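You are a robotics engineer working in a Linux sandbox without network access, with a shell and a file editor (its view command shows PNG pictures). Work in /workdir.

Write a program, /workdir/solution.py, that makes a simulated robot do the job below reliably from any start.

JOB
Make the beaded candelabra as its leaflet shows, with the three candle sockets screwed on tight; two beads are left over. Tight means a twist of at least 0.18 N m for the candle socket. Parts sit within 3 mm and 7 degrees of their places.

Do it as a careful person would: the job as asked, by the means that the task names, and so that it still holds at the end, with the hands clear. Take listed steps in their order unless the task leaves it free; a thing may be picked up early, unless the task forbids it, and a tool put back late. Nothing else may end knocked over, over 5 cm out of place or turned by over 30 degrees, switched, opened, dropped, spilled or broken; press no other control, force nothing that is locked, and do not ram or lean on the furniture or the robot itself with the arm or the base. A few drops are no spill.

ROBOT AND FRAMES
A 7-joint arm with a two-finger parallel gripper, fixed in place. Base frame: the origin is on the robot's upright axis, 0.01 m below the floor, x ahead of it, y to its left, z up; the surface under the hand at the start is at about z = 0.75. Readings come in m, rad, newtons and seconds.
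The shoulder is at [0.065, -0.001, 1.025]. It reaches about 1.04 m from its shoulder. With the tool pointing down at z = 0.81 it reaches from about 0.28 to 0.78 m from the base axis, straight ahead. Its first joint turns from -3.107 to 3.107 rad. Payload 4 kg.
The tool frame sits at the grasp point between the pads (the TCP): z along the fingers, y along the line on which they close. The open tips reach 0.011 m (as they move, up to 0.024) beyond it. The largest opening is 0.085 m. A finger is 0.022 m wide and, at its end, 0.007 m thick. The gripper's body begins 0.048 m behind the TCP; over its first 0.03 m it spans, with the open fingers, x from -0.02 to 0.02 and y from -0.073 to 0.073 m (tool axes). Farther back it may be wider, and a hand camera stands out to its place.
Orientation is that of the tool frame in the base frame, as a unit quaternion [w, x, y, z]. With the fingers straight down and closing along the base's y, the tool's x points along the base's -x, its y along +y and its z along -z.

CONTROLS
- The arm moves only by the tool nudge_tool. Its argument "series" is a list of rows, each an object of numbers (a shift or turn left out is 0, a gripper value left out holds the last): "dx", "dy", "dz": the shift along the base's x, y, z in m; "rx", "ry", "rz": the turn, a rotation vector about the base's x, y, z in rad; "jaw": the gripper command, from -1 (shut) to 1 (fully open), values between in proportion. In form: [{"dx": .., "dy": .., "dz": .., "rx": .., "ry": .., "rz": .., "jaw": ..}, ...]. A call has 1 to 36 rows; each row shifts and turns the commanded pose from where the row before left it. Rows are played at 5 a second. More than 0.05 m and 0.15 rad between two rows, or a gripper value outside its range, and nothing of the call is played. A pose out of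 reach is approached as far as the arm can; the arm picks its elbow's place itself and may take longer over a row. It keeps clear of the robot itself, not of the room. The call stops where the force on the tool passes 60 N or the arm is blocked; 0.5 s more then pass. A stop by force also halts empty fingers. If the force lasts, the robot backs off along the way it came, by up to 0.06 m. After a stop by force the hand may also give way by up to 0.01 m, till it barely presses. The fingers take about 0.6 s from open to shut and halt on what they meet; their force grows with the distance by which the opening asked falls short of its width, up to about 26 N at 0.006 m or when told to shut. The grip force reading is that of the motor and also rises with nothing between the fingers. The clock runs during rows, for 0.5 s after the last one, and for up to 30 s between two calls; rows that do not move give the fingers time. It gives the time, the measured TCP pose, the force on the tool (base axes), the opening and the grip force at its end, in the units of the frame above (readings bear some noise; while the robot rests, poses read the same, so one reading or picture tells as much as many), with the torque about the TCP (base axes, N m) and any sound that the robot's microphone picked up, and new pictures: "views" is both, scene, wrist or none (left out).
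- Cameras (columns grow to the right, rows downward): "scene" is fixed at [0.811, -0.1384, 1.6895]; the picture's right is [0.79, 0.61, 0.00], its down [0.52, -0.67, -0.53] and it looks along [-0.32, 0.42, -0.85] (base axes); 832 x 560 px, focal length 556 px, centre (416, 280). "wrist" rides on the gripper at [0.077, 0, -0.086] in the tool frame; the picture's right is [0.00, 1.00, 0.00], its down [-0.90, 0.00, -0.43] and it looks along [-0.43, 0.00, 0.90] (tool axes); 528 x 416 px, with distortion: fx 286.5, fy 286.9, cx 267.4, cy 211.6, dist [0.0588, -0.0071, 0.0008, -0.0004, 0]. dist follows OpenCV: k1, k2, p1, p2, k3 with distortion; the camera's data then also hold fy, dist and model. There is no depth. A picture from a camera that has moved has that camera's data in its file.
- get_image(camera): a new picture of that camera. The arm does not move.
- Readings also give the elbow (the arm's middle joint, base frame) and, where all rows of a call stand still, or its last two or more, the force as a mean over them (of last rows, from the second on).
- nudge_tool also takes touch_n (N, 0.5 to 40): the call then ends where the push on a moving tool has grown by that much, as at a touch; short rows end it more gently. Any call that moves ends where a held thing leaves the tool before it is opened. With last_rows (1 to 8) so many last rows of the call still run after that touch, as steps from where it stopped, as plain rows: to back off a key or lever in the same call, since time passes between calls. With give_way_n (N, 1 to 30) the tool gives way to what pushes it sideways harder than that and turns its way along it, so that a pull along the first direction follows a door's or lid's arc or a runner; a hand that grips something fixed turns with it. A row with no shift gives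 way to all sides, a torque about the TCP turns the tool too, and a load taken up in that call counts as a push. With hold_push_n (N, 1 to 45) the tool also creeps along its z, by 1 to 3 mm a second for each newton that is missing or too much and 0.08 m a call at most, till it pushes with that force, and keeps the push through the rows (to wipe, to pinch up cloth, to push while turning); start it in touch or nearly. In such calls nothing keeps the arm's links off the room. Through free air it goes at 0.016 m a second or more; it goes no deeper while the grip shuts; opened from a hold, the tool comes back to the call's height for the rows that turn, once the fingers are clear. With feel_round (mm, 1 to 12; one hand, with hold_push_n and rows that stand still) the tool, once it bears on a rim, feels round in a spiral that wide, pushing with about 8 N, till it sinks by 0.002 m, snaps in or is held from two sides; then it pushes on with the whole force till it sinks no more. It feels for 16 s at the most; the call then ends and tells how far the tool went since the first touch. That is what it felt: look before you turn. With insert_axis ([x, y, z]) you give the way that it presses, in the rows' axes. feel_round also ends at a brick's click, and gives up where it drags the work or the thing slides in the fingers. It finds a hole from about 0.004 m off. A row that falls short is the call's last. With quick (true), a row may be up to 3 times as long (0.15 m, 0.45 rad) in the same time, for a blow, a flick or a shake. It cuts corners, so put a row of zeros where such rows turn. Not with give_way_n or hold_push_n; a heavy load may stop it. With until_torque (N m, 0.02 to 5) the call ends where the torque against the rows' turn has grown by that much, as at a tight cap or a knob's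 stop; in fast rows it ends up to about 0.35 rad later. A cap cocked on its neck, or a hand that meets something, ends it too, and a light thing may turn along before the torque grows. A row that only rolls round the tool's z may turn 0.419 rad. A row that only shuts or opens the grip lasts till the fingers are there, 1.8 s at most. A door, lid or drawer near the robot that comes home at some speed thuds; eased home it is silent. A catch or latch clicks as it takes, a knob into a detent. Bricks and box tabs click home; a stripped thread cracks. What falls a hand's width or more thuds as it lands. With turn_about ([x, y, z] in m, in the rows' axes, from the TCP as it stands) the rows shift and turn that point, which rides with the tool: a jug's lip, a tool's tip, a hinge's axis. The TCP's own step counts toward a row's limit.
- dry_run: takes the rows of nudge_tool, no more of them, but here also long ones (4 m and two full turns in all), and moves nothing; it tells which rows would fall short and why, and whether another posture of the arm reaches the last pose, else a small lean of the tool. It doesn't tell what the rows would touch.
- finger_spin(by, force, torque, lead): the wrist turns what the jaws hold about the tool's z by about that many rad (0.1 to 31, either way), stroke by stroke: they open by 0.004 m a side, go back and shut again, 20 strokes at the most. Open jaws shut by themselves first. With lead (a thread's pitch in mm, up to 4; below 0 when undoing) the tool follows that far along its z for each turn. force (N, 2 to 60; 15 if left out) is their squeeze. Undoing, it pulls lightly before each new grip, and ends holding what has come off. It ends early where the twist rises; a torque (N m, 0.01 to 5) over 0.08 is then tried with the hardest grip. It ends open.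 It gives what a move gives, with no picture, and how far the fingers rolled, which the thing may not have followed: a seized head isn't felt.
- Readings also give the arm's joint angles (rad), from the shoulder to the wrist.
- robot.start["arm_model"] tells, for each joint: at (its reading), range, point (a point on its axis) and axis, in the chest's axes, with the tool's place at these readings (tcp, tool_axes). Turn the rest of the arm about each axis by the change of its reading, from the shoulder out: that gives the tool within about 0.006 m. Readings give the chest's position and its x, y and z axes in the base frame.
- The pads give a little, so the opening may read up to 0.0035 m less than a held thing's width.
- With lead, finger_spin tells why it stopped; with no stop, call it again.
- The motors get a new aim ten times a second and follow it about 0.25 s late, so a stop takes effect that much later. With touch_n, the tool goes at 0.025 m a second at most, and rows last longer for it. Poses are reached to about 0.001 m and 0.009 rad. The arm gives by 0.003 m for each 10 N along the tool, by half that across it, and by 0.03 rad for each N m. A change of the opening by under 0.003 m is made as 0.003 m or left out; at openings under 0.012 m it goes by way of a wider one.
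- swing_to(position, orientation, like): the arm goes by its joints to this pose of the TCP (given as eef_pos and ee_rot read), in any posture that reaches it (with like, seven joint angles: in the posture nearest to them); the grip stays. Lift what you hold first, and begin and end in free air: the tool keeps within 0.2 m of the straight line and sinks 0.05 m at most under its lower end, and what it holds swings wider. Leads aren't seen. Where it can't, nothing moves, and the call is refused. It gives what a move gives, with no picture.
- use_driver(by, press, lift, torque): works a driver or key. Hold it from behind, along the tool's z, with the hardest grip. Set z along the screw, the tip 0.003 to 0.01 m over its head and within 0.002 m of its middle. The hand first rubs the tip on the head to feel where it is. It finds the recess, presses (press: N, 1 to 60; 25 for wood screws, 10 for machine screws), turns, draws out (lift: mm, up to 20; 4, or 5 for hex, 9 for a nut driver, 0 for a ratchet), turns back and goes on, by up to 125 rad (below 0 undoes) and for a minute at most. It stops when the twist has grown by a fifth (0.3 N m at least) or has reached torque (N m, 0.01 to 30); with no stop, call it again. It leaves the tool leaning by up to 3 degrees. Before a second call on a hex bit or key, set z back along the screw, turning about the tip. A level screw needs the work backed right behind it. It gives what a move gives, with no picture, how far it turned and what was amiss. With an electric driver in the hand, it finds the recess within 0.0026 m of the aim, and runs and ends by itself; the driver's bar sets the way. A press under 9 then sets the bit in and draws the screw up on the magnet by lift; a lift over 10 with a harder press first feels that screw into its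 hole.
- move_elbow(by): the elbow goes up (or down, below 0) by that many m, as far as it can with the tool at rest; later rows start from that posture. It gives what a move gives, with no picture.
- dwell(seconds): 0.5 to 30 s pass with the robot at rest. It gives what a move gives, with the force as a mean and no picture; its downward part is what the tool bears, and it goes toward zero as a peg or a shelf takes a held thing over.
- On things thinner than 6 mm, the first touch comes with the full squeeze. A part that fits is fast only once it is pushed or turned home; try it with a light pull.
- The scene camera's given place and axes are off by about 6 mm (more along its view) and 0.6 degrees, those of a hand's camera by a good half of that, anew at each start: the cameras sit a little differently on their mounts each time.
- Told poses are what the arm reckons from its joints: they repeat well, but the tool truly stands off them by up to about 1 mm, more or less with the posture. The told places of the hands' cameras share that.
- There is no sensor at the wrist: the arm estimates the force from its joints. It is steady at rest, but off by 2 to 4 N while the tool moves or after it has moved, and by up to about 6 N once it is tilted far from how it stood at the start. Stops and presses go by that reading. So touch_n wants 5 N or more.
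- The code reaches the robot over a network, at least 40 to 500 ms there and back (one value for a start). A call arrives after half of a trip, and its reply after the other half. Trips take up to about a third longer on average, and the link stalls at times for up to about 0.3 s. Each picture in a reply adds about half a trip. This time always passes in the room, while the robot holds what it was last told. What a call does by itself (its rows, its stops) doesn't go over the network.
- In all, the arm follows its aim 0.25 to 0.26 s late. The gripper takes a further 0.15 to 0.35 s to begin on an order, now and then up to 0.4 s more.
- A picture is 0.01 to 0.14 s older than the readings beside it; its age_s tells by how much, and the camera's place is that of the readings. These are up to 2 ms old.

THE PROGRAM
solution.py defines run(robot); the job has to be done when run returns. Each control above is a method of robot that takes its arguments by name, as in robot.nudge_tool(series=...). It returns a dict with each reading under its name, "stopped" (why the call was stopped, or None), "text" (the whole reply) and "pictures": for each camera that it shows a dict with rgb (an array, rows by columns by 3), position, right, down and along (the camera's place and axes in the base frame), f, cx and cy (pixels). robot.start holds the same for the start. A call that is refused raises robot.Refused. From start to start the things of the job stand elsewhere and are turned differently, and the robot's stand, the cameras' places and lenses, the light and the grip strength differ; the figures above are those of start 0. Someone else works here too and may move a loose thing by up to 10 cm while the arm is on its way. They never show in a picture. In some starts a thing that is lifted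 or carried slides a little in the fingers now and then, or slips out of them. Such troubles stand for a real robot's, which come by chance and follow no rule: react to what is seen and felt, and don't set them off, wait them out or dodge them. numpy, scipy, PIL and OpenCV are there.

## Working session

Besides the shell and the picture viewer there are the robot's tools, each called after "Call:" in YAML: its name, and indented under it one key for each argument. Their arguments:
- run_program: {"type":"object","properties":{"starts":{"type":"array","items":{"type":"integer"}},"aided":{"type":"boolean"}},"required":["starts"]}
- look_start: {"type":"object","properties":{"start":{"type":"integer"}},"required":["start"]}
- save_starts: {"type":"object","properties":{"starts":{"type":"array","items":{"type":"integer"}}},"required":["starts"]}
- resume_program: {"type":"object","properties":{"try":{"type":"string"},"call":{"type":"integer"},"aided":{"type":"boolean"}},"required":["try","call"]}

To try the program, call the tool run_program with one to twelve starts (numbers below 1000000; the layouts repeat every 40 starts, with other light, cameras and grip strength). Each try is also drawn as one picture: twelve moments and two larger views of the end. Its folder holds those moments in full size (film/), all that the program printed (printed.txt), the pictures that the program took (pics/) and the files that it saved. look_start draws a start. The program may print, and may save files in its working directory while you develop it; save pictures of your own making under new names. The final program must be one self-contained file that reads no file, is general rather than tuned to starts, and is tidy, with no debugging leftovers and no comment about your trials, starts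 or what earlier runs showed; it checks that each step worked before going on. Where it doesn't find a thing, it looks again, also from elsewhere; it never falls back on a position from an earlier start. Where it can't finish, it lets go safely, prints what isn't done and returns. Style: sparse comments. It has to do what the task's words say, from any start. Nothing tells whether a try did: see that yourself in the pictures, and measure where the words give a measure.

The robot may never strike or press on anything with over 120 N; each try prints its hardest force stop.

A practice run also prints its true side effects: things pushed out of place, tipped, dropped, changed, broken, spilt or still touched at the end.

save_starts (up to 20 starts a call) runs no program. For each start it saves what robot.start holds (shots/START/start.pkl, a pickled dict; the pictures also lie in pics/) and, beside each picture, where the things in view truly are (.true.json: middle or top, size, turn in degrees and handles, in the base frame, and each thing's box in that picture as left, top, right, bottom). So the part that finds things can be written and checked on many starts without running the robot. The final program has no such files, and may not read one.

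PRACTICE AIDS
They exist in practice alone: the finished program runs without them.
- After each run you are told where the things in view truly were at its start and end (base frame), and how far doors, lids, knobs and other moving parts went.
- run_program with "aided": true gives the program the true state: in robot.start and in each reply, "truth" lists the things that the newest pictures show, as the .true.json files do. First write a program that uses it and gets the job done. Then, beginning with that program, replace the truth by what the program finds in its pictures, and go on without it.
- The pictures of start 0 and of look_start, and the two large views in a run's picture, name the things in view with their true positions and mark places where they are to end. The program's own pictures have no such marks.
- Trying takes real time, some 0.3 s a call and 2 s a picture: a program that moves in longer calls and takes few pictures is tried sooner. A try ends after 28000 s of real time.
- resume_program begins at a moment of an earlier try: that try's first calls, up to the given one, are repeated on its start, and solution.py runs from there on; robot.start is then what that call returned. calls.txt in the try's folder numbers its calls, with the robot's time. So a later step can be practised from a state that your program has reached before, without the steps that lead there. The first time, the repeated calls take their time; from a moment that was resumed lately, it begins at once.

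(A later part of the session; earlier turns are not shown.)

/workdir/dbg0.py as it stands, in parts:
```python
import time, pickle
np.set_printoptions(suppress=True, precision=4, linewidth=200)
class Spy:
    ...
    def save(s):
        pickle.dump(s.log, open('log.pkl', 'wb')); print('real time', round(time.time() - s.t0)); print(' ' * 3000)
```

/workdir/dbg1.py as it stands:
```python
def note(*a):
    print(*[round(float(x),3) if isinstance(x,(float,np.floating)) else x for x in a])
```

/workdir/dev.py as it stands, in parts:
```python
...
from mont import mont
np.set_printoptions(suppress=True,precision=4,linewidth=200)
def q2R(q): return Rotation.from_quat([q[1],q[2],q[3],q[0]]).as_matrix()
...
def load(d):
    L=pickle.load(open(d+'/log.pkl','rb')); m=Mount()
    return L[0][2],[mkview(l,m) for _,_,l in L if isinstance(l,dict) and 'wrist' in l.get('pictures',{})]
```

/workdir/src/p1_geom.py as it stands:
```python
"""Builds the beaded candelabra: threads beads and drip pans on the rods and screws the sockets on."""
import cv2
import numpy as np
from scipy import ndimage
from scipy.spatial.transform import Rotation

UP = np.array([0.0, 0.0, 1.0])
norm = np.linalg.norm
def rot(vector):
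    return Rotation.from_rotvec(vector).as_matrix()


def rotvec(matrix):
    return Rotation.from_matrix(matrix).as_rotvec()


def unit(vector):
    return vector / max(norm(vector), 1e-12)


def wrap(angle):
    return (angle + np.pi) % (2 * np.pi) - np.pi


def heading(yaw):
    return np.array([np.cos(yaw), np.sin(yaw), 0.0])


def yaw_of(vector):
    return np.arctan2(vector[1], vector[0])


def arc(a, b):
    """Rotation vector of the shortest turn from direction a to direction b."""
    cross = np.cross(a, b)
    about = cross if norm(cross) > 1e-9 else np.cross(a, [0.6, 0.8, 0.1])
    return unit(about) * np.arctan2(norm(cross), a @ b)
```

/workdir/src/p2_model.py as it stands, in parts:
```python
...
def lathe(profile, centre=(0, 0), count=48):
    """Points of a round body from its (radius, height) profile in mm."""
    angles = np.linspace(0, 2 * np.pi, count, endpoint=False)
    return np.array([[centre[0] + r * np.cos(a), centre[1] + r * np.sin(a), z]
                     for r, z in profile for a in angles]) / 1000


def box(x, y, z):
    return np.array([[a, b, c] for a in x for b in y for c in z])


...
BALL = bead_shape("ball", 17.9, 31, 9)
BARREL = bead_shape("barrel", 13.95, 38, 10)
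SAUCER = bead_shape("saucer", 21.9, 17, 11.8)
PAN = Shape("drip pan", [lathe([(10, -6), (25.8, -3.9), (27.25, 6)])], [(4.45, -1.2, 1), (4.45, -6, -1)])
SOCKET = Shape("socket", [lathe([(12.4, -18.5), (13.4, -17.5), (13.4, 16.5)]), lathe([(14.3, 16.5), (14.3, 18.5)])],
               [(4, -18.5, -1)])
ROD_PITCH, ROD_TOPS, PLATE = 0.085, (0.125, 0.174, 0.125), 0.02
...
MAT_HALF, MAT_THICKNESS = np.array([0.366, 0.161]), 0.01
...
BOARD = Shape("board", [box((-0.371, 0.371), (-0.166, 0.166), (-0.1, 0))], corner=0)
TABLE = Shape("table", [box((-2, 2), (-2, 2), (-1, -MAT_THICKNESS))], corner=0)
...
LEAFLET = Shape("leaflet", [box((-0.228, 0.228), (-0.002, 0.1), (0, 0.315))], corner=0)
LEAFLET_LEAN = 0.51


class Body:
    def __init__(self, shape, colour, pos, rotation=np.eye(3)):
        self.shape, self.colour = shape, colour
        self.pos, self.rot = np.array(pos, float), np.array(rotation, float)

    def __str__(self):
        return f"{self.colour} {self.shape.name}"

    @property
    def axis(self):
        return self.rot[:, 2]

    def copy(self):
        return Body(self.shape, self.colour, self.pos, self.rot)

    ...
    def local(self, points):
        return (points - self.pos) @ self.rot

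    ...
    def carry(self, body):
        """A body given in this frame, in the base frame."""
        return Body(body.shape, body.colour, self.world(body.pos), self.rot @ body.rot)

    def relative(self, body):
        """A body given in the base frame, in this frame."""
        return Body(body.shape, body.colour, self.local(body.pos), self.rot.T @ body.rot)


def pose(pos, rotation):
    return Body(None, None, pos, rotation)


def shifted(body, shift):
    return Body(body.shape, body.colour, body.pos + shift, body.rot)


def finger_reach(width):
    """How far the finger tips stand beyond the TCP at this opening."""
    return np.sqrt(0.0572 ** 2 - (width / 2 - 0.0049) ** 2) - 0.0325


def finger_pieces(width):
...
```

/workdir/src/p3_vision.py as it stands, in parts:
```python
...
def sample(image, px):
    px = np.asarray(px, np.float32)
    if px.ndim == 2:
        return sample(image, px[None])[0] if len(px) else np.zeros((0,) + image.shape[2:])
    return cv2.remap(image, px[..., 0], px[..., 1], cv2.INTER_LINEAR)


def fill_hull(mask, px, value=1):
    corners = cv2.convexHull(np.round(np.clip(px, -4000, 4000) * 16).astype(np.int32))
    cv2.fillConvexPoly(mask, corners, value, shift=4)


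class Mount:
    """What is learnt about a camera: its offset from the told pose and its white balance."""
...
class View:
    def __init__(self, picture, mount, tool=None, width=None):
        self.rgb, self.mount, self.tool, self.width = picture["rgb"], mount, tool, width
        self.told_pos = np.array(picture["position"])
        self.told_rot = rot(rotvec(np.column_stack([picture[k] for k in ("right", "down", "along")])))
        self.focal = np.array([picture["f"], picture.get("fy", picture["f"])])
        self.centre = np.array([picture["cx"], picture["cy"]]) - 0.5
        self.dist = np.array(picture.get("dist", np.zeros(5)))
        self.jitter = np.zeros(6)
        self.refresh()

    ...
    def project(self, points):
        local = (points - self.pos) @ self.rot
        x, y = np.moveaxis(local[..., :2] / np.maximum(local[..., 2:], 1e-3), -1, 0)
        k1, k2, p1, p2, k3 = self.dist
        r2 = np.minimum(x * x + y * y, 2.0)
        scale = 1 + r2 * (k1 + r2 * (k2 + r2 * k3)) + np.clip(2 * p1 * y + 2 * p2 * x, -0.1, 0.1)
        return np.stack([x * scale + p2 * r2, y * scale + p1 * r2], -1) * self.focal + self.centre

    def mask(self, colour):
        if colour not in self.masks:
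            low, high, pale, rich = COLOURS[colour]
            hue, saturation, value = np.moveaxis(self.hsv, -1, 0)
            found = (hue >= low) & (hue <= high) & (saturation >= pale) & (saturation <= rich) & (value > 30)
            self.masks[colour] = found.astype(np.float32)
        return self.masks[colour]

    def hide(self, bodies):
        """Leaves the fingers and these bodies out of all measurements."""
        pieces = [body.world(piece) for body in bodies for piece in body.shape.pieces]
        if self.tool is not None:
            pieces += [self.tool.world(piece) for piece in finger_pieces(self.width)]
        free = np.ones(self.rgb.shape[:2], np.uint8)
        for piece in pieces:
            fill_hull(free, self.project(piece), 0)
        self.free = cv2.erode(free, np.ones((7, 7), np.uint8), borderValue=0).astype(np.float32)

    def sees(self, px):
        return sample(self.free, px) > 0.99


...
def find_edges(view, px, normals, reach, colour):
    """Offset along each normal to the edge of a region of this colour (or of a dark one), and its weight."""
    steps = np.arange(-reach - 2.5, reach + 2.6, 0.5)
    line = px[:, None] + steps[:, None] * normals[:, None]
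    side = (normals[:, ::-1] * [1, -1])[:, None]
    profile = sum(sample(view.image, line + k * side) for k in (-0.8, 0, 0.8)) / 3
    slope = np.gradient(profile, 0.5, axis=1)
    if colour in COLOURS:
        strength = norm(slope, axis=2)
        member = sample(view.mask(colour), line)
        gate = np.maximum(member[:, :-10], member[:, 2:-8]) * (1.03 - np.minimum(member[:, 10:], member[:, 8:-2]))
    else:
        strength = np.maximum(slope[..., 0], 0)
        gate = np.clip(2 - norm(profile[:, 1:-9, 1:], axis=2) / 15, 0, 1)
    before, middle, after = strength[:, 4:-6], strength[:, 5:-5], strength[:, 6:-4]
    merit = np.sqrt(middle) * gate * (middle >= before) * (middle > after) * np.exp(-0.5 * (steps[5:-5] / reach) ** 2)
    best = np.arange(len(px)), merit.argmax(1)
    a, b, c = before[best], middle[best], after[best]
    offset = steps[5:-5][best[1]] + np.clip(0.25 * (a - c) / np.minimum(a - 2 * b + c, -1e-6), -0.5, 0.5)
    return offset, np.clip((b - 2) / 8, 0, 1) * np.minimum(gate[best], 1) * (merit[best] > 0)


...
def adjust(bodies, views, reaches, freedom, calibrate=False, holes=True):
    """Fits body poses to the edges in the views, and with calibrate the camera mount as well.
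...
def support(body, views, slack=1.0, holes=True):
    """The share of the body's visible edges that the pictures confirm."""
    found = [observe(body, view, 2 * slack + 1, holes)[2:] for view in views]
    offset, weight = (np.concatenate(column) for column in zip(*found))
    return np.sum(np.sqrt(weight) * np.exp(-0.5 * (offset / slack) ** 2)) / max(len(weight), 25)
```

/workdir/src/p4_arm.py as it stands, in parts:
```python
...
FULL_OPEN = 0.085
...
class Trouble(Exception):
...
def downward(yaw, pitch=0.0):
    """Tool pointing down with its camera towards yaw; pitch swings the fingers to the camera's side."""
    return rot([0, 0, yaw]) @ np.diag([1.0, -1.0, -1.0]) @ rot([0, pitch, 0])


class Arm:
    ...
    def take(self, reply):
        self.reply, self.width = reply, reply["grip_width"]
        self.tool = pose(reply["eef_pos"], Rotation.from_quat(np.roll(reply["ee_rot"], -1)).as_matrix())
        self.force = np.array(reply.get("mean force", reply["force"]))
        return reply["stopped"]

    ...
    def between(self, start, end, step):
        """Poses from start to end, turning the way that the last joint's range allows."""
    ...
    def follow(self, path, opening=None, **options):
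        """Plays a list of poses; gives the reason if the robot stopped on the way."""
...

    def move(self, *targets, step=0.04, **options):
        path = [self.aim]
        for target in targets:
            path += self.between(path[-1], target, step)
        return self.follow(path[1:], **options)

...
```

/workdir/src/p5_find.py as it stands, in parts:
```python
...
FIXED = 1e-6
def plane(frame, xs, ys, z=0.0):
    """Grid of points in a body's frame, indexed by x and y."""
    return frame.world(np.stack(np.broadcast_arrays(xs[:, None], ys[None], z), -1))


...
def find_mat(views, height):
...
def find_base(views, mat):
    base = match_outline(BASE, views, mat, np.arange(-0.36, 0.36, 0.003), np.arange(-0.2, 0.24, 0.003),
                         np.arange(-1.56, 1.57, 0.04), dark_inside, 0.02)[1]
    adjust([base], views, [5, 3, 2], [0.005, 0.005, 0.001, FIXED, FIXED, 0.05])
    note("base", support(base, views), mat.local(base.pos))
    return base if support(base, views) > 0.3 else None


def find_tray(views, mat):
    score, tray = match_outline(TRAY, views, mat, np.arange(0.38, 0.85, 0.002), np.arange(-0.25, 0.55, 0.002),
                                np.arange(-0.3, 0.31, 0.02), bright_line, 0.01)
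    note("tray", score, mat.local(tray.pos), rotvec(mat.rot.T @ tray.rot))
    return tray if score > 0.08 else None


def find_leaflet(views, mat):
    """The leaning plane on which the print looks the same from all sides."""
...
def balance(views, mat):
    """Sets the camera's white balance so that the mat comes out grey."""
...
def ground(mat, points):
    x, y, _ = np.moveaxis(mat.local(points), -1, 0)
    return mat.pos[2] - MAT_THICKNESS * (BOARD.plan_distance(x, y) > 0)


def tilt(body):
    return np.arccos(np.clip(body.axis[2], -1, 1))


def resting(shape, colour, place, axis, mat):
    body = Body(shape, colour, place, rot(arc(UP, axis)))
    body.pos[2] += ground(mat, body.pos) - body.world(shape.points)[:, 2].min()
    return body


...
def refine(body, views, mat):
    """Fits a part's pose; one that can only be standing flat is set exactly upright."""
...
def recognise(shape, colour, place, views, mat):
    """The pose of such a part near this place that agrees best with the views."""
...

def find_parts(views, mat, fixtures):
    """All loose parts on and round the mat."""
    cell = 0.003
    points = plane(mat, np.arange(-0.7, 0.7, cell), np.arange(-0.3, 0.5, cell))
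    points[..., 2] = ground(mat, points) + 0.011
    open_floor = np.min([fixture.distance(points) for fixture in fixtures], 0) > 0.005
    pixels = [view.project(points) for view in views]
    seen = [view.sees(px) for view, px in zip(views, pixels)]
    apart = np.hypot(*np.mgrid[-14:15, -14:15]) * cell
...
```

```bash
cd /workdir && grep -h "finger\|fing" runs/00[78]*/printed.txt | cut -c1-600; python3 - <<'EOF'
import pickle
L=pickle.load(open('/workdir/runs/008_start1/log.pkl','rb'))
for n,k,l in L:
    if n=='finger_spin' or (isinstance(l,dict) and l.get('stopped')): print(n,{a:b for a,b in k.items() if a!='series'},l['text'][:700].replace('\n',' | '),'\n')
EOF
```

```text
  #13 finge 0 {'by': 20, 'lead': 1.25, 'torque': 0.3} t=214.2 p=[0.4851, 0.3194, 0.9066] F=[1.0, -1.9, -0.7] w=0.0409  {'fingers rolled': 15.359, 'strokes': 6} real=182.0
fingers rolled: 15.359
  #15 finge 0 {'by': 20, 'lead': 1.25, 'torque': 0.3} t=277.6 p=[0.4858, 0.3195, 0.905] F=[1.2, -2.2, -0.1] w=0.0409 the twist at the wrist rose to the torque asked for {'fingers rolled': 9.652, 'strokes': 6} real=161.5
fingers rolled: 9.652
nudge_tool {'touch_n': 6, 'views': 'wrist'} t: 151.7 | eef_pos: [0.486, 0.3198, 0.9098] | ee_rot: [-0.001, 1.0, 0.014, 0.001] | force: [2.4, -1.7, 1.3] | ft_torque: [0.19, 0.36, 0.1] | grip_width: 0.0271 | gripper_force: 31.4 | joint angles: [0.634, 0.642, -0.012, 1.398, 0.009, 1.1, -0.62] | elbow: [0.2659, 0.1449, 1.3619] | joints allow a turn about the tool's z of: [3.142, -4.363] | chest position: [-0.0001, 0.0, 1.0249] | chest axes: [[1.0, 0.0, 0.0], [0.0, 1.0, 0.0], [0.0, 0.0, 1.0]] | stopped in row 9: the force on the tool changed by as much as was asked; the commanded pose now lies on the row's line, as far along as the tool got 

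finger_spin {'by': 20, 'lead': 1.25, 'torque': 0.3} t: 214.2 | eef_pos: [0.4851, 0.3194, 0.9066] | ee_rot: [-0.004, -0.181, 0.984, 0.002] | force: [1.0, -1.9, -0.7] | mean force: [0.92, -1.98, -0.71] | ft_torque: [0.27, -0.03, 0.18] | grip_width: 0.0409 | gripper_force: 0.2 | joint angles: [1.021, 0.714, 0.684, 1.419, -0.471, 1.18, -3.053] | elbow: [0.211, 0.234, 1.3401] | chest position: [-0.0001, 0.0, 1.0249] | chest axes: [[1.0, 0.0, 0.0], [0.0, 1.0, 0.0], [0.0, 0.0, 1.0]] | fingers rolled: 15.359 | strokes: 6 

finger_spin {'by': 20, 'lead': 1.25, 'torque': 0.3} t: 277.6 | eef_pos: [0.4858, 0.3195, 0.905] | ee_rot: [-0.001, 0.988, -0.154, -0.006] | force: [1.2, -2.2, -0.1] | mean force: [1.21, -2.19, -0.16] | ft_torque: [0.28, 0.01, 0.11] | grip_width: 0.0409 | gripper_force: 0.0 | joint angles: [0.668, 0.651, 0.058, 1.4, -0.051, 1.1, -0.909] | elbow: [0.264, 0.1539, 1.359] | chest position: [-0.0001, 0.0, 1.0249] | chest axes: [[1.0, 0.0, 0.0], [0.0, 1.0, 0.0], [0.0, 0.0, 1.0]] | fingers rolled: 9.652 | strokes: 6 | stopped: the twist at the wrist rose to the torque asked for 
```

```bash
cd /workdir && python3 - <<'EOF'
s=open('src/p1_geom.py').read()
s=s.replace('''import cv2
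import numpy as np
from scipy import ndimage
''','''from collections import Counter, namedtuple
from functools import lru_cache
from itertools import islice, product

import cv2
import numpy as np
from scipy import ndimage
from scipy.spatial import ConvexHull
''')
s=s.replace('''def arc(a, b):''','''def angle(a, b):
    return np.arctan2(norm(np.cross(a, b)), a @ b)


def arc(a, b):''').replace("return unit(about) * np.arctan2(norm(cross), a @ b)","return unit(about) * angle(a, b)")
open('src/p1_geom.py','w').write(s)

s=open('src/p3_vision.py').read()
s=s.replace('''        member = sample(view.mask(colour), line)
        gate = np.maximum(member[:, :-10], member[:, 2:-8]) * (1.03 - np.minimum(member[:, 10:], member[:, 8:-2]))
''','''        member = sample(view.mask(colour), line)
        amount = member * norm(profile[..., 1:], axis=2) + 1e-3
        fade = 1 - np.minimum(amount[:, 10:], amount[:, 8:-2]) / np.maximum(amount[:, :-10], amount[:, 2:-8])
        gate = np.maximum(member[:, :-10], member[:, 2:-8]) * np.clip(2.5 * fade - 0.75, 0.03, 1)
''')
open('src/p3_vision.py','w').write(s)

s=open('src/p2_model.py').read()
s=s.replace('''LEAFLET_LEAN = 0.51
''','''LEAFLET_LEAN = 0.51

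# the leaflet's steps in their order: rod, colour, shape
STEPS = [(1, "purple", BARREL), (0, "teal", SAUCER), (2, "teal", SAUCER),
         (1, "cream", SAUCER), (0, "pink", BALL), (2, "pink", BALL),
         (1, "teal", BALL), (0, "cream", BARREL), (2, "cream", BARREL),
         (1, "pink", SAUCER), (1, "cream", BALL),
         (0, "gold", PAN), (0, "gold", SOCKET), (2, "gold", PAN), (2, "gold", SOCKET),
         (1, "gold", PAN), (1, "gold", SOCKET)]
SPARE = [("orange", BALL), ("pink", BARREL)]
''')
open('src/p2_model.py','w').write(s)

s=open('src/p5_find.py').read()
s=s[:s.index('KINDS =')]+s[s.index('FIXED ='):s.index('def find_parts')]+'''def find_parts(kit, views, mat, fixtures, margin):
    """The loose parts on the mat and within a margin round it, at most as many of a kind as the kit holds."""
    cell = 0.003
    points = plane(mat, np.arange(-MAT_HALF[0] - margin, MAT_HALF[0] + margin, cell),
                   np.arange(-MAT_HALF[1] - 0.06, MAT_HALF[1] + margin, cell))
    points[..., 2] = ground(mat, points) + 0.011
    pixels = [view.project(points) for view in views]
    seen = [view.sees(px) for view, px in zip(views, pixels)]
    open_floor = (np.min([fixture.distance(points) for fixture in fixtures], 0) > 0.005) & (sum(seen) > 1)
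    apart = np.hypot(*np.mgrid[-14:15, -14:15]) * cell
    found = []
    for colour, shape in kit:
        share = sum(sample(view.mask(colour), px) * sight for view, px, sight in zip(views, pixels, seen))
        radius = max(shape.radius, 0.016)
        disc, ring = apart < radius, abs(apart - radius - 0.008) < 0.004
        response = cv2.filter2D(share / np.maximum(sum(seen), 2), -1, disc / disc.sum() - ring / ring.sum())
        peaks = (response == ndimage.maximum_filter(response, 9)) & (response > 0.2)
        for place in points[peaks & ndimage.binary_erosion(open_floor)]:
            body = recognise(shape, colour, place, [v for v in views if v.sees(v.project(place[None]))[0]], mat)
            found.append((support(body, views), body))
    parts, left = [], Counter(kit)
    for score, body in sorted(found, key=lambda pair: -pair[0]):
        if all(norm(body.pos - part.pos) > max(body.shape.radius, part.shape.radius, 0.024) for part in parts):
            if 0.35 < score < 0.6 or (score > 0.35 and (tilt(body) > 0 or not left[body.colour, body.shape])): note("   ", body, score, mat.local(body.pos), body.axis, left[body.colour, body.shape])
            if score > 0.4 and left[body.colour, body.shape]:
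                left[body.colour, body.shape] -= 1
                parts.append(body)
    return parts


'''
open('src/p5_find.py','w').write(s)

s=open('src/p4_arm.py').read()
s=s[:s.index('    def move(self')]+'''    def path(self, targets, step):
        path = [self.aim]
        for target in targets:
            path += self.between(path[-1], target, step)
        return path[1:]

    def feel(self, target, step, touch=6):
        """Moves until the target or a touch; tells whether it touched."""
        stopped = self.follow(self.path([target], step), touch_n=touch)
        if stopped and "force" not in stopped:
            raise Trouble(stopped)
        return bool(stopped)

    def move(self, *targets, step=0.04, **options):
        stopped = self.follow(self.path(targets, step), **options)
        if stopped:
            raise Trouble(stopped)

    def corrected(self, target):
        """The aim that makes up for most of the arm's present sag."""
        turn = rot(0.6 * rotvec(self.aim.rot @ self.tool.rot.T))
        return pose(target.pos + 0.8 * (self.aim.pos - self.tool.pos), turn @ target.rot)

    def right_elbow(self, tolerance):
        """Brings the elbow back up where it has drifted aside; the tool must be in free air."""
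        posture = self.posture(self.aim)
        if posture is not None and abs(self.reply["joint angles"][2]) > tolerance:
            quaternion = np.roll(Rotation.from_matrix(self.aim.rot).as_quat(), 1)
            stopped = self.take(self.robot.swing_to(position=self.aim.pos.tolist(), orientation=quaternion.tolist(),
                                                    like=posture.tolist()))
            self.aim = self.tool.copy()
            if stopped:
                raise Trouble(stopped)

    @staticmethod
    def jaw_value(opening):
        return float(np.clip(2 * opening / FULL_OPEN - 1, -1, 1))

    def grip(self, opening, **options):
        self.take(self.robot.nudge_tool(series=[{"jaw": self.jaw_value(opening)}], **options))

    def spin(self, **options):
        stopped = self.take(self.robot.finger_spin(**options))
        self.aim = self.tool.copy()
        return stopped

    def view(self):
        pictures = self.reply.get("pictures") or self.robot.get_image(camera="wrist")["pictures"]
        return View(pictures["wrist"], self.mount, self.tool, self.width)


'''
open('src/p4_arm.py','w').write(s)
EOF
cat > src/p6_plan.py <<'EOF'
# ---------------------------------------------------------------- planning

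CAMERA = np.array([0.077, 0.0, -0.086])
HAND = [box((-0.02, 0.02), (-0.04, 0.04), (-0.048, -0.08)), lathe([(40, -78), (42, -340)], count=12),
        box((-0.06, -0.03), (-0.022, 0.022), (-0.085, -0.14)), box((0.03, 0.09), (-0.048, 0.048), (-0.135, -0.17)),
        box((-0.015, 0.015), (-0.015, 0.015), (-0.026, 0.002)) @ rot([0, -0.444, 0]).T + CAMERA]
MAX_LEAN, HOVER, AIR, CRUISE = 0.98, 0.06, 0.022, 0.23

# rest: the part's pose after setting it down for a better grip, or None if this grip can thread it
Grip = namedtuple("Grip", "tool width opening rest", defaults=[None])


def surface(piece, spacing):
    spots = []
    for a, b, c in piece[ConvexHull(piece).simplices]:
        count = int(max(norm(a - b), norm(b - c), norm(c - a)) / spacing) + 1
        i, j = np.triu_indices(count + 1)
        spots.append(a + np.outer(i / count, b - a) + np.outer(1 - j / count, c - a))
    spots = np.vstack(spots)
    return np.vstack([piece, spots[np.unique(np.round(spots / spacing), axis=0, return_index=True)[1]]])


@lru_cache(maxsize=None)
def hand_skin(width_mm):
    """Points on the hand in the tool frame, and the gap that each needs."""
    points = np.vstack([surface(piece, 0.006) for piece in finger_pieces(width_mm / 1000)]
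                       + [surface(piece, 0.012) for piece in HAND])
    return points, np.clip(-0.08 * points[:, 2], 0, 0.008)


def standing(part):
    return tilt(part) < 0.01


class Space:
    """What stands on the table, and where the hand can go among it."""

    def __init__(self, arm, mat):
        self.arm, self.mat = arm, mat
        self.furniture, self.base, self.built, self.loose = [], None, [], []

    def floor(self):
        return [Body(shape, None, self.mat.pos, self.mat.rot) for shape in (TABLE, BOARD)]

    def candelabra(self):
        return [self.base] + [self.base.carry(part) for part in self.built] if self.base else []

    def things(self, without=None):
        return self.furniture + self.candelabra() + [part for part in self.loose if part is not without]

    def clearance(self, tool, width, bodies, held=None):
        points, gaps = hand_skin(round(width * 1000))
        if held is not None:
            load = held.world(held.shape.points[::5])
            points, gaps = np.vstack([points, load]), np.r_[gaps, np.zeros(len(load))]
        points, least = tool.world(points), 0.05
        for body in bodies:
            near = np.sum((points - body.pos) ** 2, axis=1) < (body.shape.radius + body.shape.height + 0.05) ** 2
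            if near.any():
                least = min(least, np.min(body.distance(points[near]) - gaps[near]))
        return least

    def effort(self, tool):
        return abs(self.arm.bearing(tool)[2] - self.arm.bearing(self.arm.aim)[2])

    def within_reach(self, tool):
        """The nearest pose along the arm's line that the arm can take, or None."""
        out = heading(self.arm.bearing(tool)[1])
        poses = (shifted(tool, step * out) for step in sorted(np.arange(-0.2, 0.11, 0.01), key=abs))
        return next((moved for moved in poses if self.arm.posture(moved) is not None), None)

    def route(self, target, width, held):
        """Way points up, across and down to the target."""
        start, bodies = self.arm.aim, self.floor() + self.things()
        far = norm((target.pos - start.pos)[:2]) > 0.15
        for height in self.mat.pos[2] + np.arange(CRUISE if far else 0.05, 0.42, 0.03):
            ends = [shifted(end, max(height - end.pos[2], 0) * UP) for end in (start, target)]
            ends = [self.within_reach(end) or end for end in ends]
            across = ends[:1] + self.arm.between(*ends, 0.02)
            if all(self.clearance(tool, width, bodies, held) > AIR for tool in across):
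                return ends
        raise Trouble("there is no free way for the hand")

    def outlook(self, point, ray, width):
        """A pose from which the camera sees the point closely, as nearly along the ray as can be."""
        options = []
        for yaw, pitch, distance in product(np.arange(16) * np.pi / 8, (-0.5, -0.25, 0, 0.4, 0.7, 0.95),
                                            (HOVER, 0.1, 0.15, 0.22)):
            rotation = downward(yaw_of(-ray) + yaw, pitch)
            tool = pose(point - (distance + 0.015) * rotation[:, 2], rotation)
            cost = angle(point - tool.world(CAMERA), ray) + 3 * distance + 0.1 * abs(pitch)
            options.append((cost, tool))
        bodies, screens = self.floor() + self.things(), self.furniture + self.candelabra()
        for _, tool in sorted(options, key=lambda option: option[0]):
            if self.arm.posture(tool) is not None and self.clearance(tool, width, bodies) > 0.012:
                sight = np.linspace(point, tool.world(CAMERA), 30)
                if all(screen.distance(sight).min() > 0.008 for screen in screens):
                    return tool
        raise Trouble("there is no place to look from")

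    def grip_pose(self, part, across, pitch, width):
        """The tool closing along across, pitched about that line, as deep as the floor allows."""
        along = rot(pitch * across) @ unit(across * across[2] - UP)
        rotation = np.column_stack([np.cross(across, along), across, along])
        waist = part.world([0, 0, {PAN: 0.005, SOCKET: 0.004}.get(part.shape, 0)])
        waist -= across * (across @ (waist - part.pos))
        rise = 0.006 * np.sin(pitch) ** 2 * UP if part.shape in (PAN, SAUCER) else 0
        tool = pose(waist + rise - {BARREL: 0.014}.get(part.shape, 0.011) * along, rotation)
        for _ in range(2):
            tool.pos -= along * max(0.002 - self.clearance(tool, width, self.floor()), 0) / -along[2]
        return tool if finger_reach(width) - tool.local(waist)[2] > 0.003 else None

    def room(self, tool, width, opening, part):
        """Clearance of the open hand at a grip and on its way there, or -1 if the arm can't do it."""
        way = [shifted(tool, -back * tool.axis) for back in (0, HOVER / 2, HOVER)]
        if any(self.arm.posture(stop) is None for stop in way) or self.clearance(tool, width, self.floor()) < 0.001:
            return -1
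        return min(self.clearance(stop, opening, self.things(part)) for stop in way)

    def grips(self, part, choices):
        """The grips that fit among the choices of (cost, closing line, pitch, width), best first."""
        found = []
        for cost, across, pitch, width in choices:
            tool = self.grip_pose(part, across, pitch, width)
            if tool is not None and angle(tool.axis, -UP) < MAX_LEAN:
                for play, penalty in ((0.016, 0), (0.009, 0.5)):
                    room = self.room(tool, width, width + play, part)
                    if room > 0.0015:
                        cost += penalty + 100 * max(0.012 - room, 0) + 0.03 * abs(abs(self.arm.bearing(tool)[2]) - 1)
                        found.append((cost, Grip(tool, width, width + play)))
                        break
        return [grip for _, grip in sorted(found, key=lambda pair: pair[0])]

    def free_spots(self, part):
        points = plane(self.mat, np.arange(-0.32, 0.33, 0.02), np.arange(-0.12, 0.13, 0.02), 0.012).reshape(-1, 3)
        room = np.min([body.distance(points) for body in self.things(part)], 0)
        room = np.minimum(room, self.base.distance(points) - 0.015)
        reach = norm((points - self.arm.shoulder)[:, :2], axis=1)
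        cost = (4 * np.maximum(0.08 - room, 0) + np.maximum(abs(reach - 0.48) - 0.1, 0)
                + 0.1 * norm(points - part.pos, axis=1) + 0.3 * abs(self.mat.local(points)[:, 1]))
        spots = []
        for i in np.argsort(cost):
            if room[i] > 0.036 and all(norm(points[i] - spot) > 0.05 for spot in spots):
                spots.append(points[i])
        return spots[:6]

    def rests(self, part, grip, slope, spots):
        """Poses in which this grip can set the part down with its axis at this slope from upright."""
        held, across = grip.tool.relative(part), grip.tool.rot[:, 1]
        level = rot(arc(across, unit(across * [1, 1, 0]))) @ grip.tool.rot
        turned = [level @ rot([0, pitch, 0]) for pitch in sorted(np.arange(-2, 2, 0.02), key=abs)]
        turned = [r for r in turned if angle(r[:, 2], -UP) < MAX_LEAN]
        rotation = min(turned, key=lambda r: abs(angle(r @ held.axis, UP) - slope) + 0.05 * angle(r[:, 2], -UP))
        if abs(angle(rotation @ held.axis, UP) - slope) > 0.06:
            return
        for spot in spots:
            options = []
            for yaw in np.arange(12) * np.pi / 6:
                rest = resting(part.shape, part.colour, spot, rotation @ held.axis, self.mat)
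                rest.rot = rot(yaw * UP) @ rotation @ held.rot
                tool = rest.carry(part.relative(grip.tool))
                room = self.room(tool, grip.width, grip.opening, part)
                if room > 0.006:
                    options.append((0.003 * self.effort(tool) - min(room, 0.025), rest))
            yield from (rest for _, rest in sorted(options, key=lambda option: option[0]))

    def plan(self, part, ahead=1):
        """A grip from above on a standing part, or else one that sets the part down better."""
        frame, width = rot(arc(UP, part.axis)), 2 * part.shape.radius
        start = yaw_of(part.axis) + np.pi / 2
        lines = [frame @ heading(start + yaw) for yaw in np.arange(24) * np.pi / 12]
        lines = [across for across in lines if abs(across[2]) < 0.55]
        if standing(part):
            for grip in self.grips(part, [(0, across, 0, width) for across in lines]):
                return grip
        choices = []
        for across, pitch in product(lines, np.arange(-6, 7) * 0.16):
            skew = angle(rot(pitch * across) @ unit(UP - across * across[2]), part.axis)
            choices.append((pitch ** 2 + skew ** 2 + 2 * abs(across[2]), across, pitch, width))
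        if abs(part.axis[2]) < 0.5 and part.shape in (BARREL, SOCKET):
            choices += [(6 + pitch ** 2, end * part.axis, pitch, part.shape.height)
                        for end, pitch in product((-1, 1), np.arange(-6, 7) * 0.16)]
        grips, spots = self.grips(part, choices), self.free_spots(part)
        for slope in (0, 1.2 if part.shape in (PAN, SAUCER) else np.pi / 2)[:ahead + 1]:
            for grip in grips:
                for rest in islice(self.rests(part, grip, slope, spots), 24):
                    if slope == 0 or self.can_stand(part, rest):
                        return grip._replace(rest=rest)
        return None

    def can_stand(self, part, rest):
        trial = Space(self.arm, self.mat)
        trial.furniture, trial.base = self.things(part), self.base
        return part.shape in (PAN, SAUCER) or trial.plan(rest, ahead=0) is not None


EOF
cat > src/p7_job.py <<'EOF'
# ---------------------------------------------------------------- the job

TABLE_HEIGHT, THREAD_PITCH, TIGHT = 0.75, 1.25, 0.35

# tool poses over the mat: x, y, z, yaw and pitch
TOUR = [(-0.22, 0.0, 0.3, -0.35, 0.7), (0.0, 0.0, 0.3, 0.0, 0.7), (0.24, 0.0, 0.3, 0.25, 0.7),
        (0.34, 0.0, 0.26, -1.2, 0.65), (0.27, 0.02, 0.25, -1.7, 0.1), (0.15, -0.03, 0.26, -2.4, 0.0),
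        (0.0, 0.04, 0.27, 0.0, 0.2), (-0.22, 0.0, 0.25, -1.57, 0.0), (-0.26, 0.02, 0.17, 0.0, 0.1),
        (-0.27, 0.0, 0.18, 1.7, 0.1), (0.1, 0.0, 0.26, 1.4, 0.0)]


class Job:
    def __init__(self, robot):
        self.robot, self.arm = robot, Arm(robot)
        self.space, self.held = None, None
        self.todo = list(STEPS)

    # ---- moving about

    def travel(self, target, opening=None, **options):
        arm = self.arm
        up, over = self.space.route(target, max(arm.width, opening or 0), self.held)
        step = 0.025 if self.held else 0.045
        if norm(over.pos - up.pos) > 0.15:
            arm.move(up, step=step)
            arm.right_elbow(0.5)
            arm.move(over, step=step)
            arm.right_elbow(0.3)
            arm.move(target, step=step, opening=opening, **options)
        else:
            arm.move(up, over, target, step=step, opening=opening, **options)

    def look_from(self, tool, opening=None):
        self.travel(tool, opening, views="wrist")
        return self.view()

    def view(self):
        view = self.arm.view()
        view.load = [self.arm.tool.carry(self.held)] if self.held else []
        view.hide(self.space.candelabra())
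        return view

    def look_at(self, point, ray):
        return self.look_from(self.space.outlook(point, ray, self.arm.width))

    def back_off(self, distance=HOVER, **options):
        self.arm.move(shifted(self.arm.aim, -distance * self.arm.aim.axis), step=0.015, **options)

    # ---- getting to know the table

    def locate_mat(self):
        arm = self.arm
        scene = View(self.robot.start["pictures"]["scene"], Mount())
        views = [scene, arm.view()]
        arm.move(shifted(arm.aim, max(TABLE_HEIGHT + 0.36 - arm.aim.pos[2], 0) * UP))
        for bearing in (0.6, 0.0, -0.6, 1.2, None):
            mat = find_mat(views, TABLE_HEIGHT)
            if mat:
                self.space = Space(arm, mat)
                return
            if bearing is not None:
                arm.move(pose(0.48 * heading(bearing) + arm.aim.pos * UP, downward(bearing, 0.5)), views="wrist")
                views.append(arm.view())
        raise Trouble("the mat is not to be seen")

    def tour(self, round_number):
        mat, views = self.space.mat, []
        sway = np.sin(2.4 * round_number)
        for x, y, z, yaw, pitch in TOUR:
            place = mat.world([x * (1 + 0.4 * abs(sway)), y - 0.03 * abs(sway), z])
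            tool = self.space.within_reach(pose(place, downward(yaw_of(mat.rot[:, 1]) + yaw + 0.3 * sway, pitch)))
            if tool:
                views.append(self.look_from(tool))
                views[-1].hide([])
        return views

    def learn_table(self, views):
        space, mat = self.space, self.space.mat
        balance(views, mat)
        level = [0.02, 0.02, 0.02, FIXED, FIXED, 0.05]
        adjust([mat], views, [16, 8, 4], level)
        adjust([mat], views, [6, 4, 2], level, calibrate=True)
        space.furniture = [thing for thing in (find_leaflet(views[:3], mat), find_tray(views, mat)) if thing]

    def calibrate(self, views):
        space = self.space
        beads = [part for part in space.loose if standing(part) and part.colour != "gold"]
        adjust(beads + [space.base, space.mat], views, [3, 2, 2], [0.003] * 3 + [FIXED, FIXED, 0.02], calibrate=True)
        space.mat.pos[2] = np.median([bead.pos[2] - bead.shape.height / 2 for bead in beads] + [space.base.pos[2]])
        note("calibrated", self.arm.mount.offset * 1000, space.mat.pos, space.base.pos)

    def survey(self, wanted):
        """Looks the table over, from other places each time, until the wanted kinds of part are found."""
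        space = self.space
        kit = Counter([step[1:] for step in self.todo[bool(self.held):]] + SPARE)
        first = space.base is None
        for round_number in range(3):
            views = self.tour(round_number)
            if first:
                self.learn_table(views)
            base = find_base(views, space.mat)
            if base is None:
                continue
            space.base = base
            for view in views:
                view.hide(space.candelabra() + space.furniture)
            space.loose = find_parts(kit, views, space.mat, space.furniture + [base], 0.12 + 0.1 * round_number)
            if first:
                for view in views:
                    view.hide([])
                self.calibrate(views)
            if not Counter(wanted) - Counter((part.colour, part.shape) for part in space.loose):
                return
        if space.base is None:
            raise Trouble("the base is not to be seen")

    # ---- picking

    def inspect(self, part):
        """Takes a close look at both ends of a part that doesn't stand upright."""
        side = heading(yaw_of(part.axis))
        views = [self.look_at(part.pos, unit(end * side - UP)) for end in (1, -1)]
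        seen = recognise(part.shape, part.colour, part.pos, views, self.space.mat)
        note("inspect", part, (seen.pos - part.pos) * 1000, part.axis, seen.axis, [round(support(seen, [v]), 2) for v in views])
        if support(seen, views, 1.5) < 0.35:
            raise Trouble(f"the {part} is no longer where it was")
        part.pos, part.rot = seen.pos, seen.rot
        return views

    def pick(self, part, grip, views):
        """Checks the part's place from above the grip and takes it; False if it needs a new plan."""
        arm, mat = self.arm, self.space.mat
        hover = shifted(grip.tool, -HOVER * grip.tool.axis)
        if not views:
            views = [self.look_at(part.pos, (part.pos - hover.world(CAMERA)) * [-1, -1, 1])]
        views = views + [self.look_from(hover, grip.opening)]
        seen = part.copy()
        adjust([seen], views, [10, 6], [0.005, 0.005, 0.002, FIXED, FIXED, FIXED], holes=False)
        refine(seen, views, mat)
        note("hover", part, (seen.pos - part.pos) * 1000, seen.axis, [round(support(seen, [v], 1.5), 2) for v in views])
        if min(support(seen, views, 1.5), support(seen, views[-1:], 1.5)) < 0.3:
            raise Trouble(f"the {part} is no longer where it was")
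        shift, turn = seen.pos - part.pos, norm(np.cross(seen.axis, part.axis))
        if norm(shift) > 0.004 or turn > 0.15:
            part.pos, part.rot = seen.pos, seen.rot
            return False
        part.pos = seen.pos
        tool = shifted(grip.tool, shift * [1, 1, 0.5])
        arm.move(shifted(tool, -0.04 * tool.axis), step=0.012)
        if arm.feel(arm.corrected(tool), 0.005, touch=8) and norm(arm.tool.pos - tool.pos) > 0.002:
            raise Trouble(f"the fingers met something on the way to the {part}")
        arm.grip(0, views="wrist")
        if abs(arm.width - grip.width + 0.001) > 0.004:
            arm.grip(grip.opening)
            raise Trouble(f"the fingers did not close on the {part}")
        gripped = part.copy()
        if grip.rest is None:
            view = self.view()
            adjust([gripped], [view], [6, 3, 2], [0.002, 0.002, FIXED, FIXED, FIXED, FIXED])
            note("closed", (arm.tool.local(gripped.pos)) * 1000, arm.tool.local(part.pos) * 1000, support(gripped, [view], 1.5))
        self.held = arm.tool.relative(gripped)
        self.held.pos[1] = 0
        self.space.loose.remove(part)
        self.back_off()
        return True

    def set_down(self, rest, opening):
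        arm = self.arm
        tool = rest.carry(self.held.relative(pose(np.zeros(3), np.eye(3))))
        self.travel(shifted(tool, 0.03 * UP))
        arm.feel(arm.corrected(shifted(tool, -0.001 * UP)), 0.003)
        arm.grip(opening)
        self.held = None
        self.space.loose.append(rest)
        self.back_off()
        if tilt(rest) < 0.1 or rest.shape in (PAN, SAUCER):
            flat = resting(rest.shape, rest.colour, rest.pos, UP, self.space.mat)
            rest.pos, rest.rot = flat.pos, flat.rot
        return rest

    def fetch(self, colour, shape):
        """Ends holding such a part from above, with its bore along the tool."""
        def candidates():
            return [part for part in self.space.loose if (part.colour, part.shape) == (colour, shape)]

        if not candidates():
            self.survey([(colour, shape)])
        if not candidates():
            raise Trouble(f"no {colour} {shape.name} is to be seen")
        part = min(candidates(), key=lambda part: norm(part.pos[:2]) + 0.3 * (not standing(part)))
        for _ in range(8):
            views = [] if standing(part) else self.inspect(part)
            grip = self.space.plan(part)
            if grip is None:
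                raise Trouble(f"the {part} cannot be reached")
            note("plan", part, part.pos, grip.tool.axis, grip.opening, grip.rest and (self.space.mat.local(grip.rest.pos), tilt(grip.rest)))
            if self.pick(part, grip, views):
                if grip.rest is None:
                    return
                part = self.set_down(grip.rest, grip.opening)
        raise Trouble(f"the {part} would not stand upright")

    # ---- building

    def rod_tip(self, rod):
        return self.space.base.world([ROD_PITCH * (rod - 1), 0, ROD_TOPS[rod]])

    def seat(self, rod, colour, shape):
        """The place of the next part on a rod, in the base's frame."""
        x = ROD_PITCH * (rod - 1)
        foot = FIRST_SEAT + sum(RISE[part.shape] for part in self.space.built if part.pos[0] == x)
        return Body(shape, colour, [x, 0, foot + shape.height / 2])

    def over_rod(self, rod, yaw, gap):
        """The tool pose that holds the part upright with the mouth of its bore this far over the rod."""
        rotation = downward(yaw)
        rotation = rot(arc(rotation @ self.held.axis, UP)) @ rotation
        mouth = self.held.world([0, 0, -self.held.shape.height / 2])
        return pose(self.rod_tip(rod) + gap * UP - rotation @ mouth, rotation)

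    def sight_rod(self, rod):
        """Measures the base from two opposite sides of the rod; gives the hand's yaw for threading."""
        space = self.space
        for _ in range(3):
            bearing, square = yaw_of(self.rod_tip(rod) - self.arm.shoulder), yaw_of(space.base.rot[:, 0])
            yaw = min(square + np.pi / 4 + np.arange(4) * np.pi / 2, key=lambda yaw: abs(wrap(yaw - bearing)))
            views = []
            for turn in (-np.pi / 2, np.pi / 2):
                views.append(self.look_from(self.over_rod(rod, yaw + turn, ROD_TOPS[1] - ROD_TOPS[rod] + 0.035)))
                views[-1].hide(space.candelabra()[1:])
            base = space.base.copy()
            adjust([base], views, [6, 3, 2], [0.003, 0.003, 0.001, FIXED, FIXED, 0.02])
            note("base", (base.pos - space.base.pos) * 1000, rotvec(base.rot @ space.base.rot.T) * 1000, [round(support(base, [v]), 2) for v in views])
            if min(support(base, [view]) for view in views) > 0.3:
                space.base = base
                return yaw
            self.survey([])
        raise Trouble("the base does not stay in sight")

    def enter(self, rod, yaw):
        """Brings the bore onto the rod, trying round about where it meets the tip."""
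        arm = self.arm
        arm.move(self.over_rod(rod, yaw, 0.035), step=0.02)
        arm.right_elbow(0.3)
        arm.move(self.over_rod(rod, yaw, 0.02), step=0.008)
        for dx, dy in SEARCH:
            aside = downward(yaw) @ [dx, dy, 0] / 1000
            arm.move(arm.corrected(shifted(self.over_rod(rod, yaw, 0.003), aside)), step=0.006, views="wrist")
            note("aligned", (arm.tool.pos - self.over_rod(rod, yaw, 0.003).pos) @ downward(yaw) * 1000)
            touched = arm.feel(shifted(arm.aim, -0.012 * UP), 0.0015)
            depth = self.over_rod(rod, yaw, 0).pos[2] - arm.tool.pos[2]
            note("enter", (dx, dy), touched, depth * 1000)
            if depth > 0.0035:
                return
            arm.move(shifted(arm.aim, (depth + 0.004) * UP), shifted(arm.aim, (depth + 0.012) * UP), step=0.005)
        raise Trouble(f"the {self.held} would not go on its rod")

    def slide_on(self, rod, yaw, seat):
        arm = self.arm
        to_seat = ROD_TOPS[rod] - seat.pos[2] + seat.shape.height / 2
        lowest = max(self.over_rod(rod, yaw, 0.001 - to_seat).pos[2], self.rod_tip(rod)[2] - 0.043)
        for touch in (8, 12):
            if arm.tool.pos[2] > lowest + 0.003:
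                arm.feel(shifted(arm.aim, (lowest - arm.tool.pos[2]) * UP), 0.005, touch)
        arm.grip(2 * seat.shape.radius + 0.011)

    def screw_on(self, rod, yaw):
        arm = self.arm
        for _ in range(4):
            stopped = arm.spin(by=20, lead=THREAD_PITCH, torque=TIGHT)
            note("spun", (self.over_rod(rod, yaw, 0).pos - arm.tool.pos) * 1000)
            if stopped:
                return
        raise Trouble("the socket does not come tight")

    def fit(self, rod, colour, shape):
        space = self.space
        seat = self.seat(rod, colour, shape)
        yaw = self.sight_rod(rod)
        self.enter(rod, yaw)
        if shape is SOCKET:
            self.screw_on(rod, yaw)
        else:
            self.slide_on(rod, yaw, seat)
        self.held = None
        self.arm.move(shifted(self.arm.aim, (self.rod_tip(rod)[2] + 0.07 - self.arm.aim.pos[2]) * UP),
                      step=0.02, views="wrist")
        view, part = self.arm.view(), space.base.carry(seat)
        adjust([part], [view], [4, 2], [0.0005, 0.0005, 0.003, FIXED, FIXED, FIXED], holes=False)
        note("placed", part, (space.base.local(part.pos) - seat.pos) * 1000, support(part, [view], 1.5, holes=False))
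        space.built.append(seat)

    def build(self):
        self.locate_mat()
        self.survey([step[1:] for step in STEPS])
        while self.todo:
            rod, colour, shape = self.todo[0]
            note("=====", rod, colour, shape.name)
            for attempt in range(4):
                try:
                    self.fetch(colour, shape)
                    self.fit(rod, colour, shape)
                    break
                except Trouble as trouble:
                    note("TROUBLE", trouble)
                    if self.held and self.arm.width > 0.02:
                        raise
                    self.held = None
                    self.back_off()
                    self.arm.grip(FULL_OPEN)
                    self.survey([(colour, shape)])
            else:
                raise Trouble("gave up")
            self.todo.pop(0)


EOF
python3 - <<'EOF'
s=open('/workdir/src/p3_vision.py').read()
s=s.replace("self.jitter = np.zeros(6)\n","self.jitter, self.load = np.zeros(6), []\n").replace("for body in bodies for piece in body.shape.pieces]","for body in bodies + self.load for piece in body.shape.pieces]").replace("Leaves the fingers and these","Leaves the fingers, their load and these")
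s=s.replace('''        for piece in pieces:
            fill_hull(free, self.project(piece), 0)
''','''        for piece in pieces:
            fill_hull(free, self.project(piece), 0)
''')
open('/workdir/src/p3_vision.py','w').write(s)
s=open('/workdir/src/p2_model.py').read()
s=s.replace('''SPARE = [''','''FIRST_SEAT, RISE = 0.022, {SAUCER: 0.017, BALL: 0.0316, BARREL: 0.038, PAN: 0.0048, SOCKET: 0.037}
SPARE = [''')
open('/workdir/src/p2_model.py','w').write(s)
s=open('/workdir/src/p7_job.py').read()
s=s.replace('''# tool poses over''','''SEARCH = [(0, 0), (1.1, 0), (-1.1, 0), (0, 1.1), (0, -1.1), (2.2, 0), (-2.2, 0)]

# tool poses over''').replace("view.hide(space.candelabra() + space.furniture)","view.hide(space.candelabra())")
open('/workdir/src/p7_job.py','w').write(s)
EOF
cat > exp2.py <<'EOF'
def run(r):
    robot=Spy(r); job=Job(robot)
    try:
        job.locate_mat(); job.survey([s[1:] for s in STEPS])
        for p in job.space.loose:
            if p.colour=='gold' or not standing(p):
                try:
                    robot.log.append(('mark',{},(p.shape.name,p.colour,p.pos,p.rot,job.arm.mount.offset,job.arm.mount.gain,job.space.mat.pos,job.space.mat.rot))); job.inspect(p)
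                except Trouble as e: print('TROUBLE',e)
    finally: robot.save()
EOF
cat > t4.py <<'EOF'
from dev import *
import dev
class R: pass
def world(d):
    st,V=load(d); R.start=st; job=Job(R); job.arm.mount=V[0].mount
    job.space=Space(job.arm,find_mat([View(st['pictures']['scene'],Mount()),V[0]],.75))
    job.tour=lambda k:V[1:12]
    job.survey([]); return job
if __name__=='__main__':
  for d in sorted(glob.glob(sys.argv[1])):
    print(d); dev.note=lambda *a:0
    job=world(d); sp=job.space
    for p in sp.loose:
        t=time.time(); g=sp.plan(p)
        if g is None or g.rest or g.opening-g.width<.01: print('  ',p,sp.mat.local(p.pos).round(2),round(tilt(p),2),g and (round(angle(g.tool.axis,-UP),2),round(g.opening-g.width,3),round(sp.room(g.tool,g.width,g.opening,p),3),g.rest and (sp.mat.local(g.rest.pos).round(2),round(tilt(g.rest),2))),round(time.time()-t,1))
EOF
sed -i 's/np.set_printoptions(suppress=True,precision=4,linewidth=200)/np.set_printoptions(suppress=True,precision=4,linewidth=200,legacy="1.25")/' dev.py; sed -i 's/precision=4, linewidth=200/precision=3, linewidth=200, legacy="1.25"/' dbg0.py
python3 t4.py 'runs/009*'
```

```text
runs/009_start0
   gold socket [0.29 0.15 0.01] 1.6 (0.8, 0.016, 0.021, (array([ 0.  , -0.08,  0.02]), 0.0)) 0.3
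   gold socket [ 0.28 -0.01  0.01] 1.57 (0.8, 0.016, 0.015, (array([ 0.  , -0.08,  0.02]), 0.01)) 0.4
   gold socket [ 0.08 -0.09  0.01] 1.55 (0.32, 0.016, 0.05, (array([ 0.08, -0.1 ,  0.01]), 1.57)) 1.3
   gold drip pan [0.06 0.14 0.01] 3.03 None 0.2
   gold drip pan [ 0.21 -0.09  0.01] 2.87 None 0.3
runs/009_start16
   gold socket [ 0.22 -0.02  0.01] 1.58 (0.64, 0.016, 0.031, (array([ 0.28, -0.  ,  0.02]), 0.0)) 0.4
   pink ball [-0.4   0.12  0.01] 1.45 (0.41, 0.016, 0.026, (array([ 0.18, -0.12,  0.02]), 1.56)) 0.7
   gold socket [ 0.09 -0.09  0.01] 1.6 (0.64, 0.016, 0.005, (array([ 0.14, -0.08,  0.02]), 0.0)) 0.4
   gold socket [0.39 0.01 0.01] 1.27 (0.64, 0.016, 0.04, (array([ 0.32, -0.  ,  0.02]), 0.01)) 0.3
   gold drip pan [ 0.33 -0.15  0.01] 2.95 None 0.3
   gold drip pan [0.19 0.07 0.01] 0.22 (0.16, 0.016, 0.042, (array([ 0.18, -0.12,  0.01]), 0.0)) 0.9
runs/009_start32
   gold socket [ 0.32 -0.04  0.01] 1.61 (0.64, 0.016, 0.015, (array([ 0.32, -0.1 ,  0.02]), 0.01)) 0.4
   gold socket [ 0.23 -0.04  0.01] 1.56 (0.64, 0.016, 0.016, (array([ 0.22, -0.08,  0.02]), 0.0)) 0.4
   gold socket [0.02 0.15 0.01] 1.58 (0.8, 0.016, 0.013, (array([ 0.16, -0.1 ,  0.02]), 0.0)) 0.5
   cream barrel [-0.39 -0.14  0.  ] 1.48 (0.3, 0.016, 0.046, (array([ 0.16, -0.1 ,  0.01]), 1.57)) 0.9
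```

```bash
cd /workdir && cat src/p*.py dbg0.py dbg1.py exp2.py > solution.py
```

```text
(no output)
```

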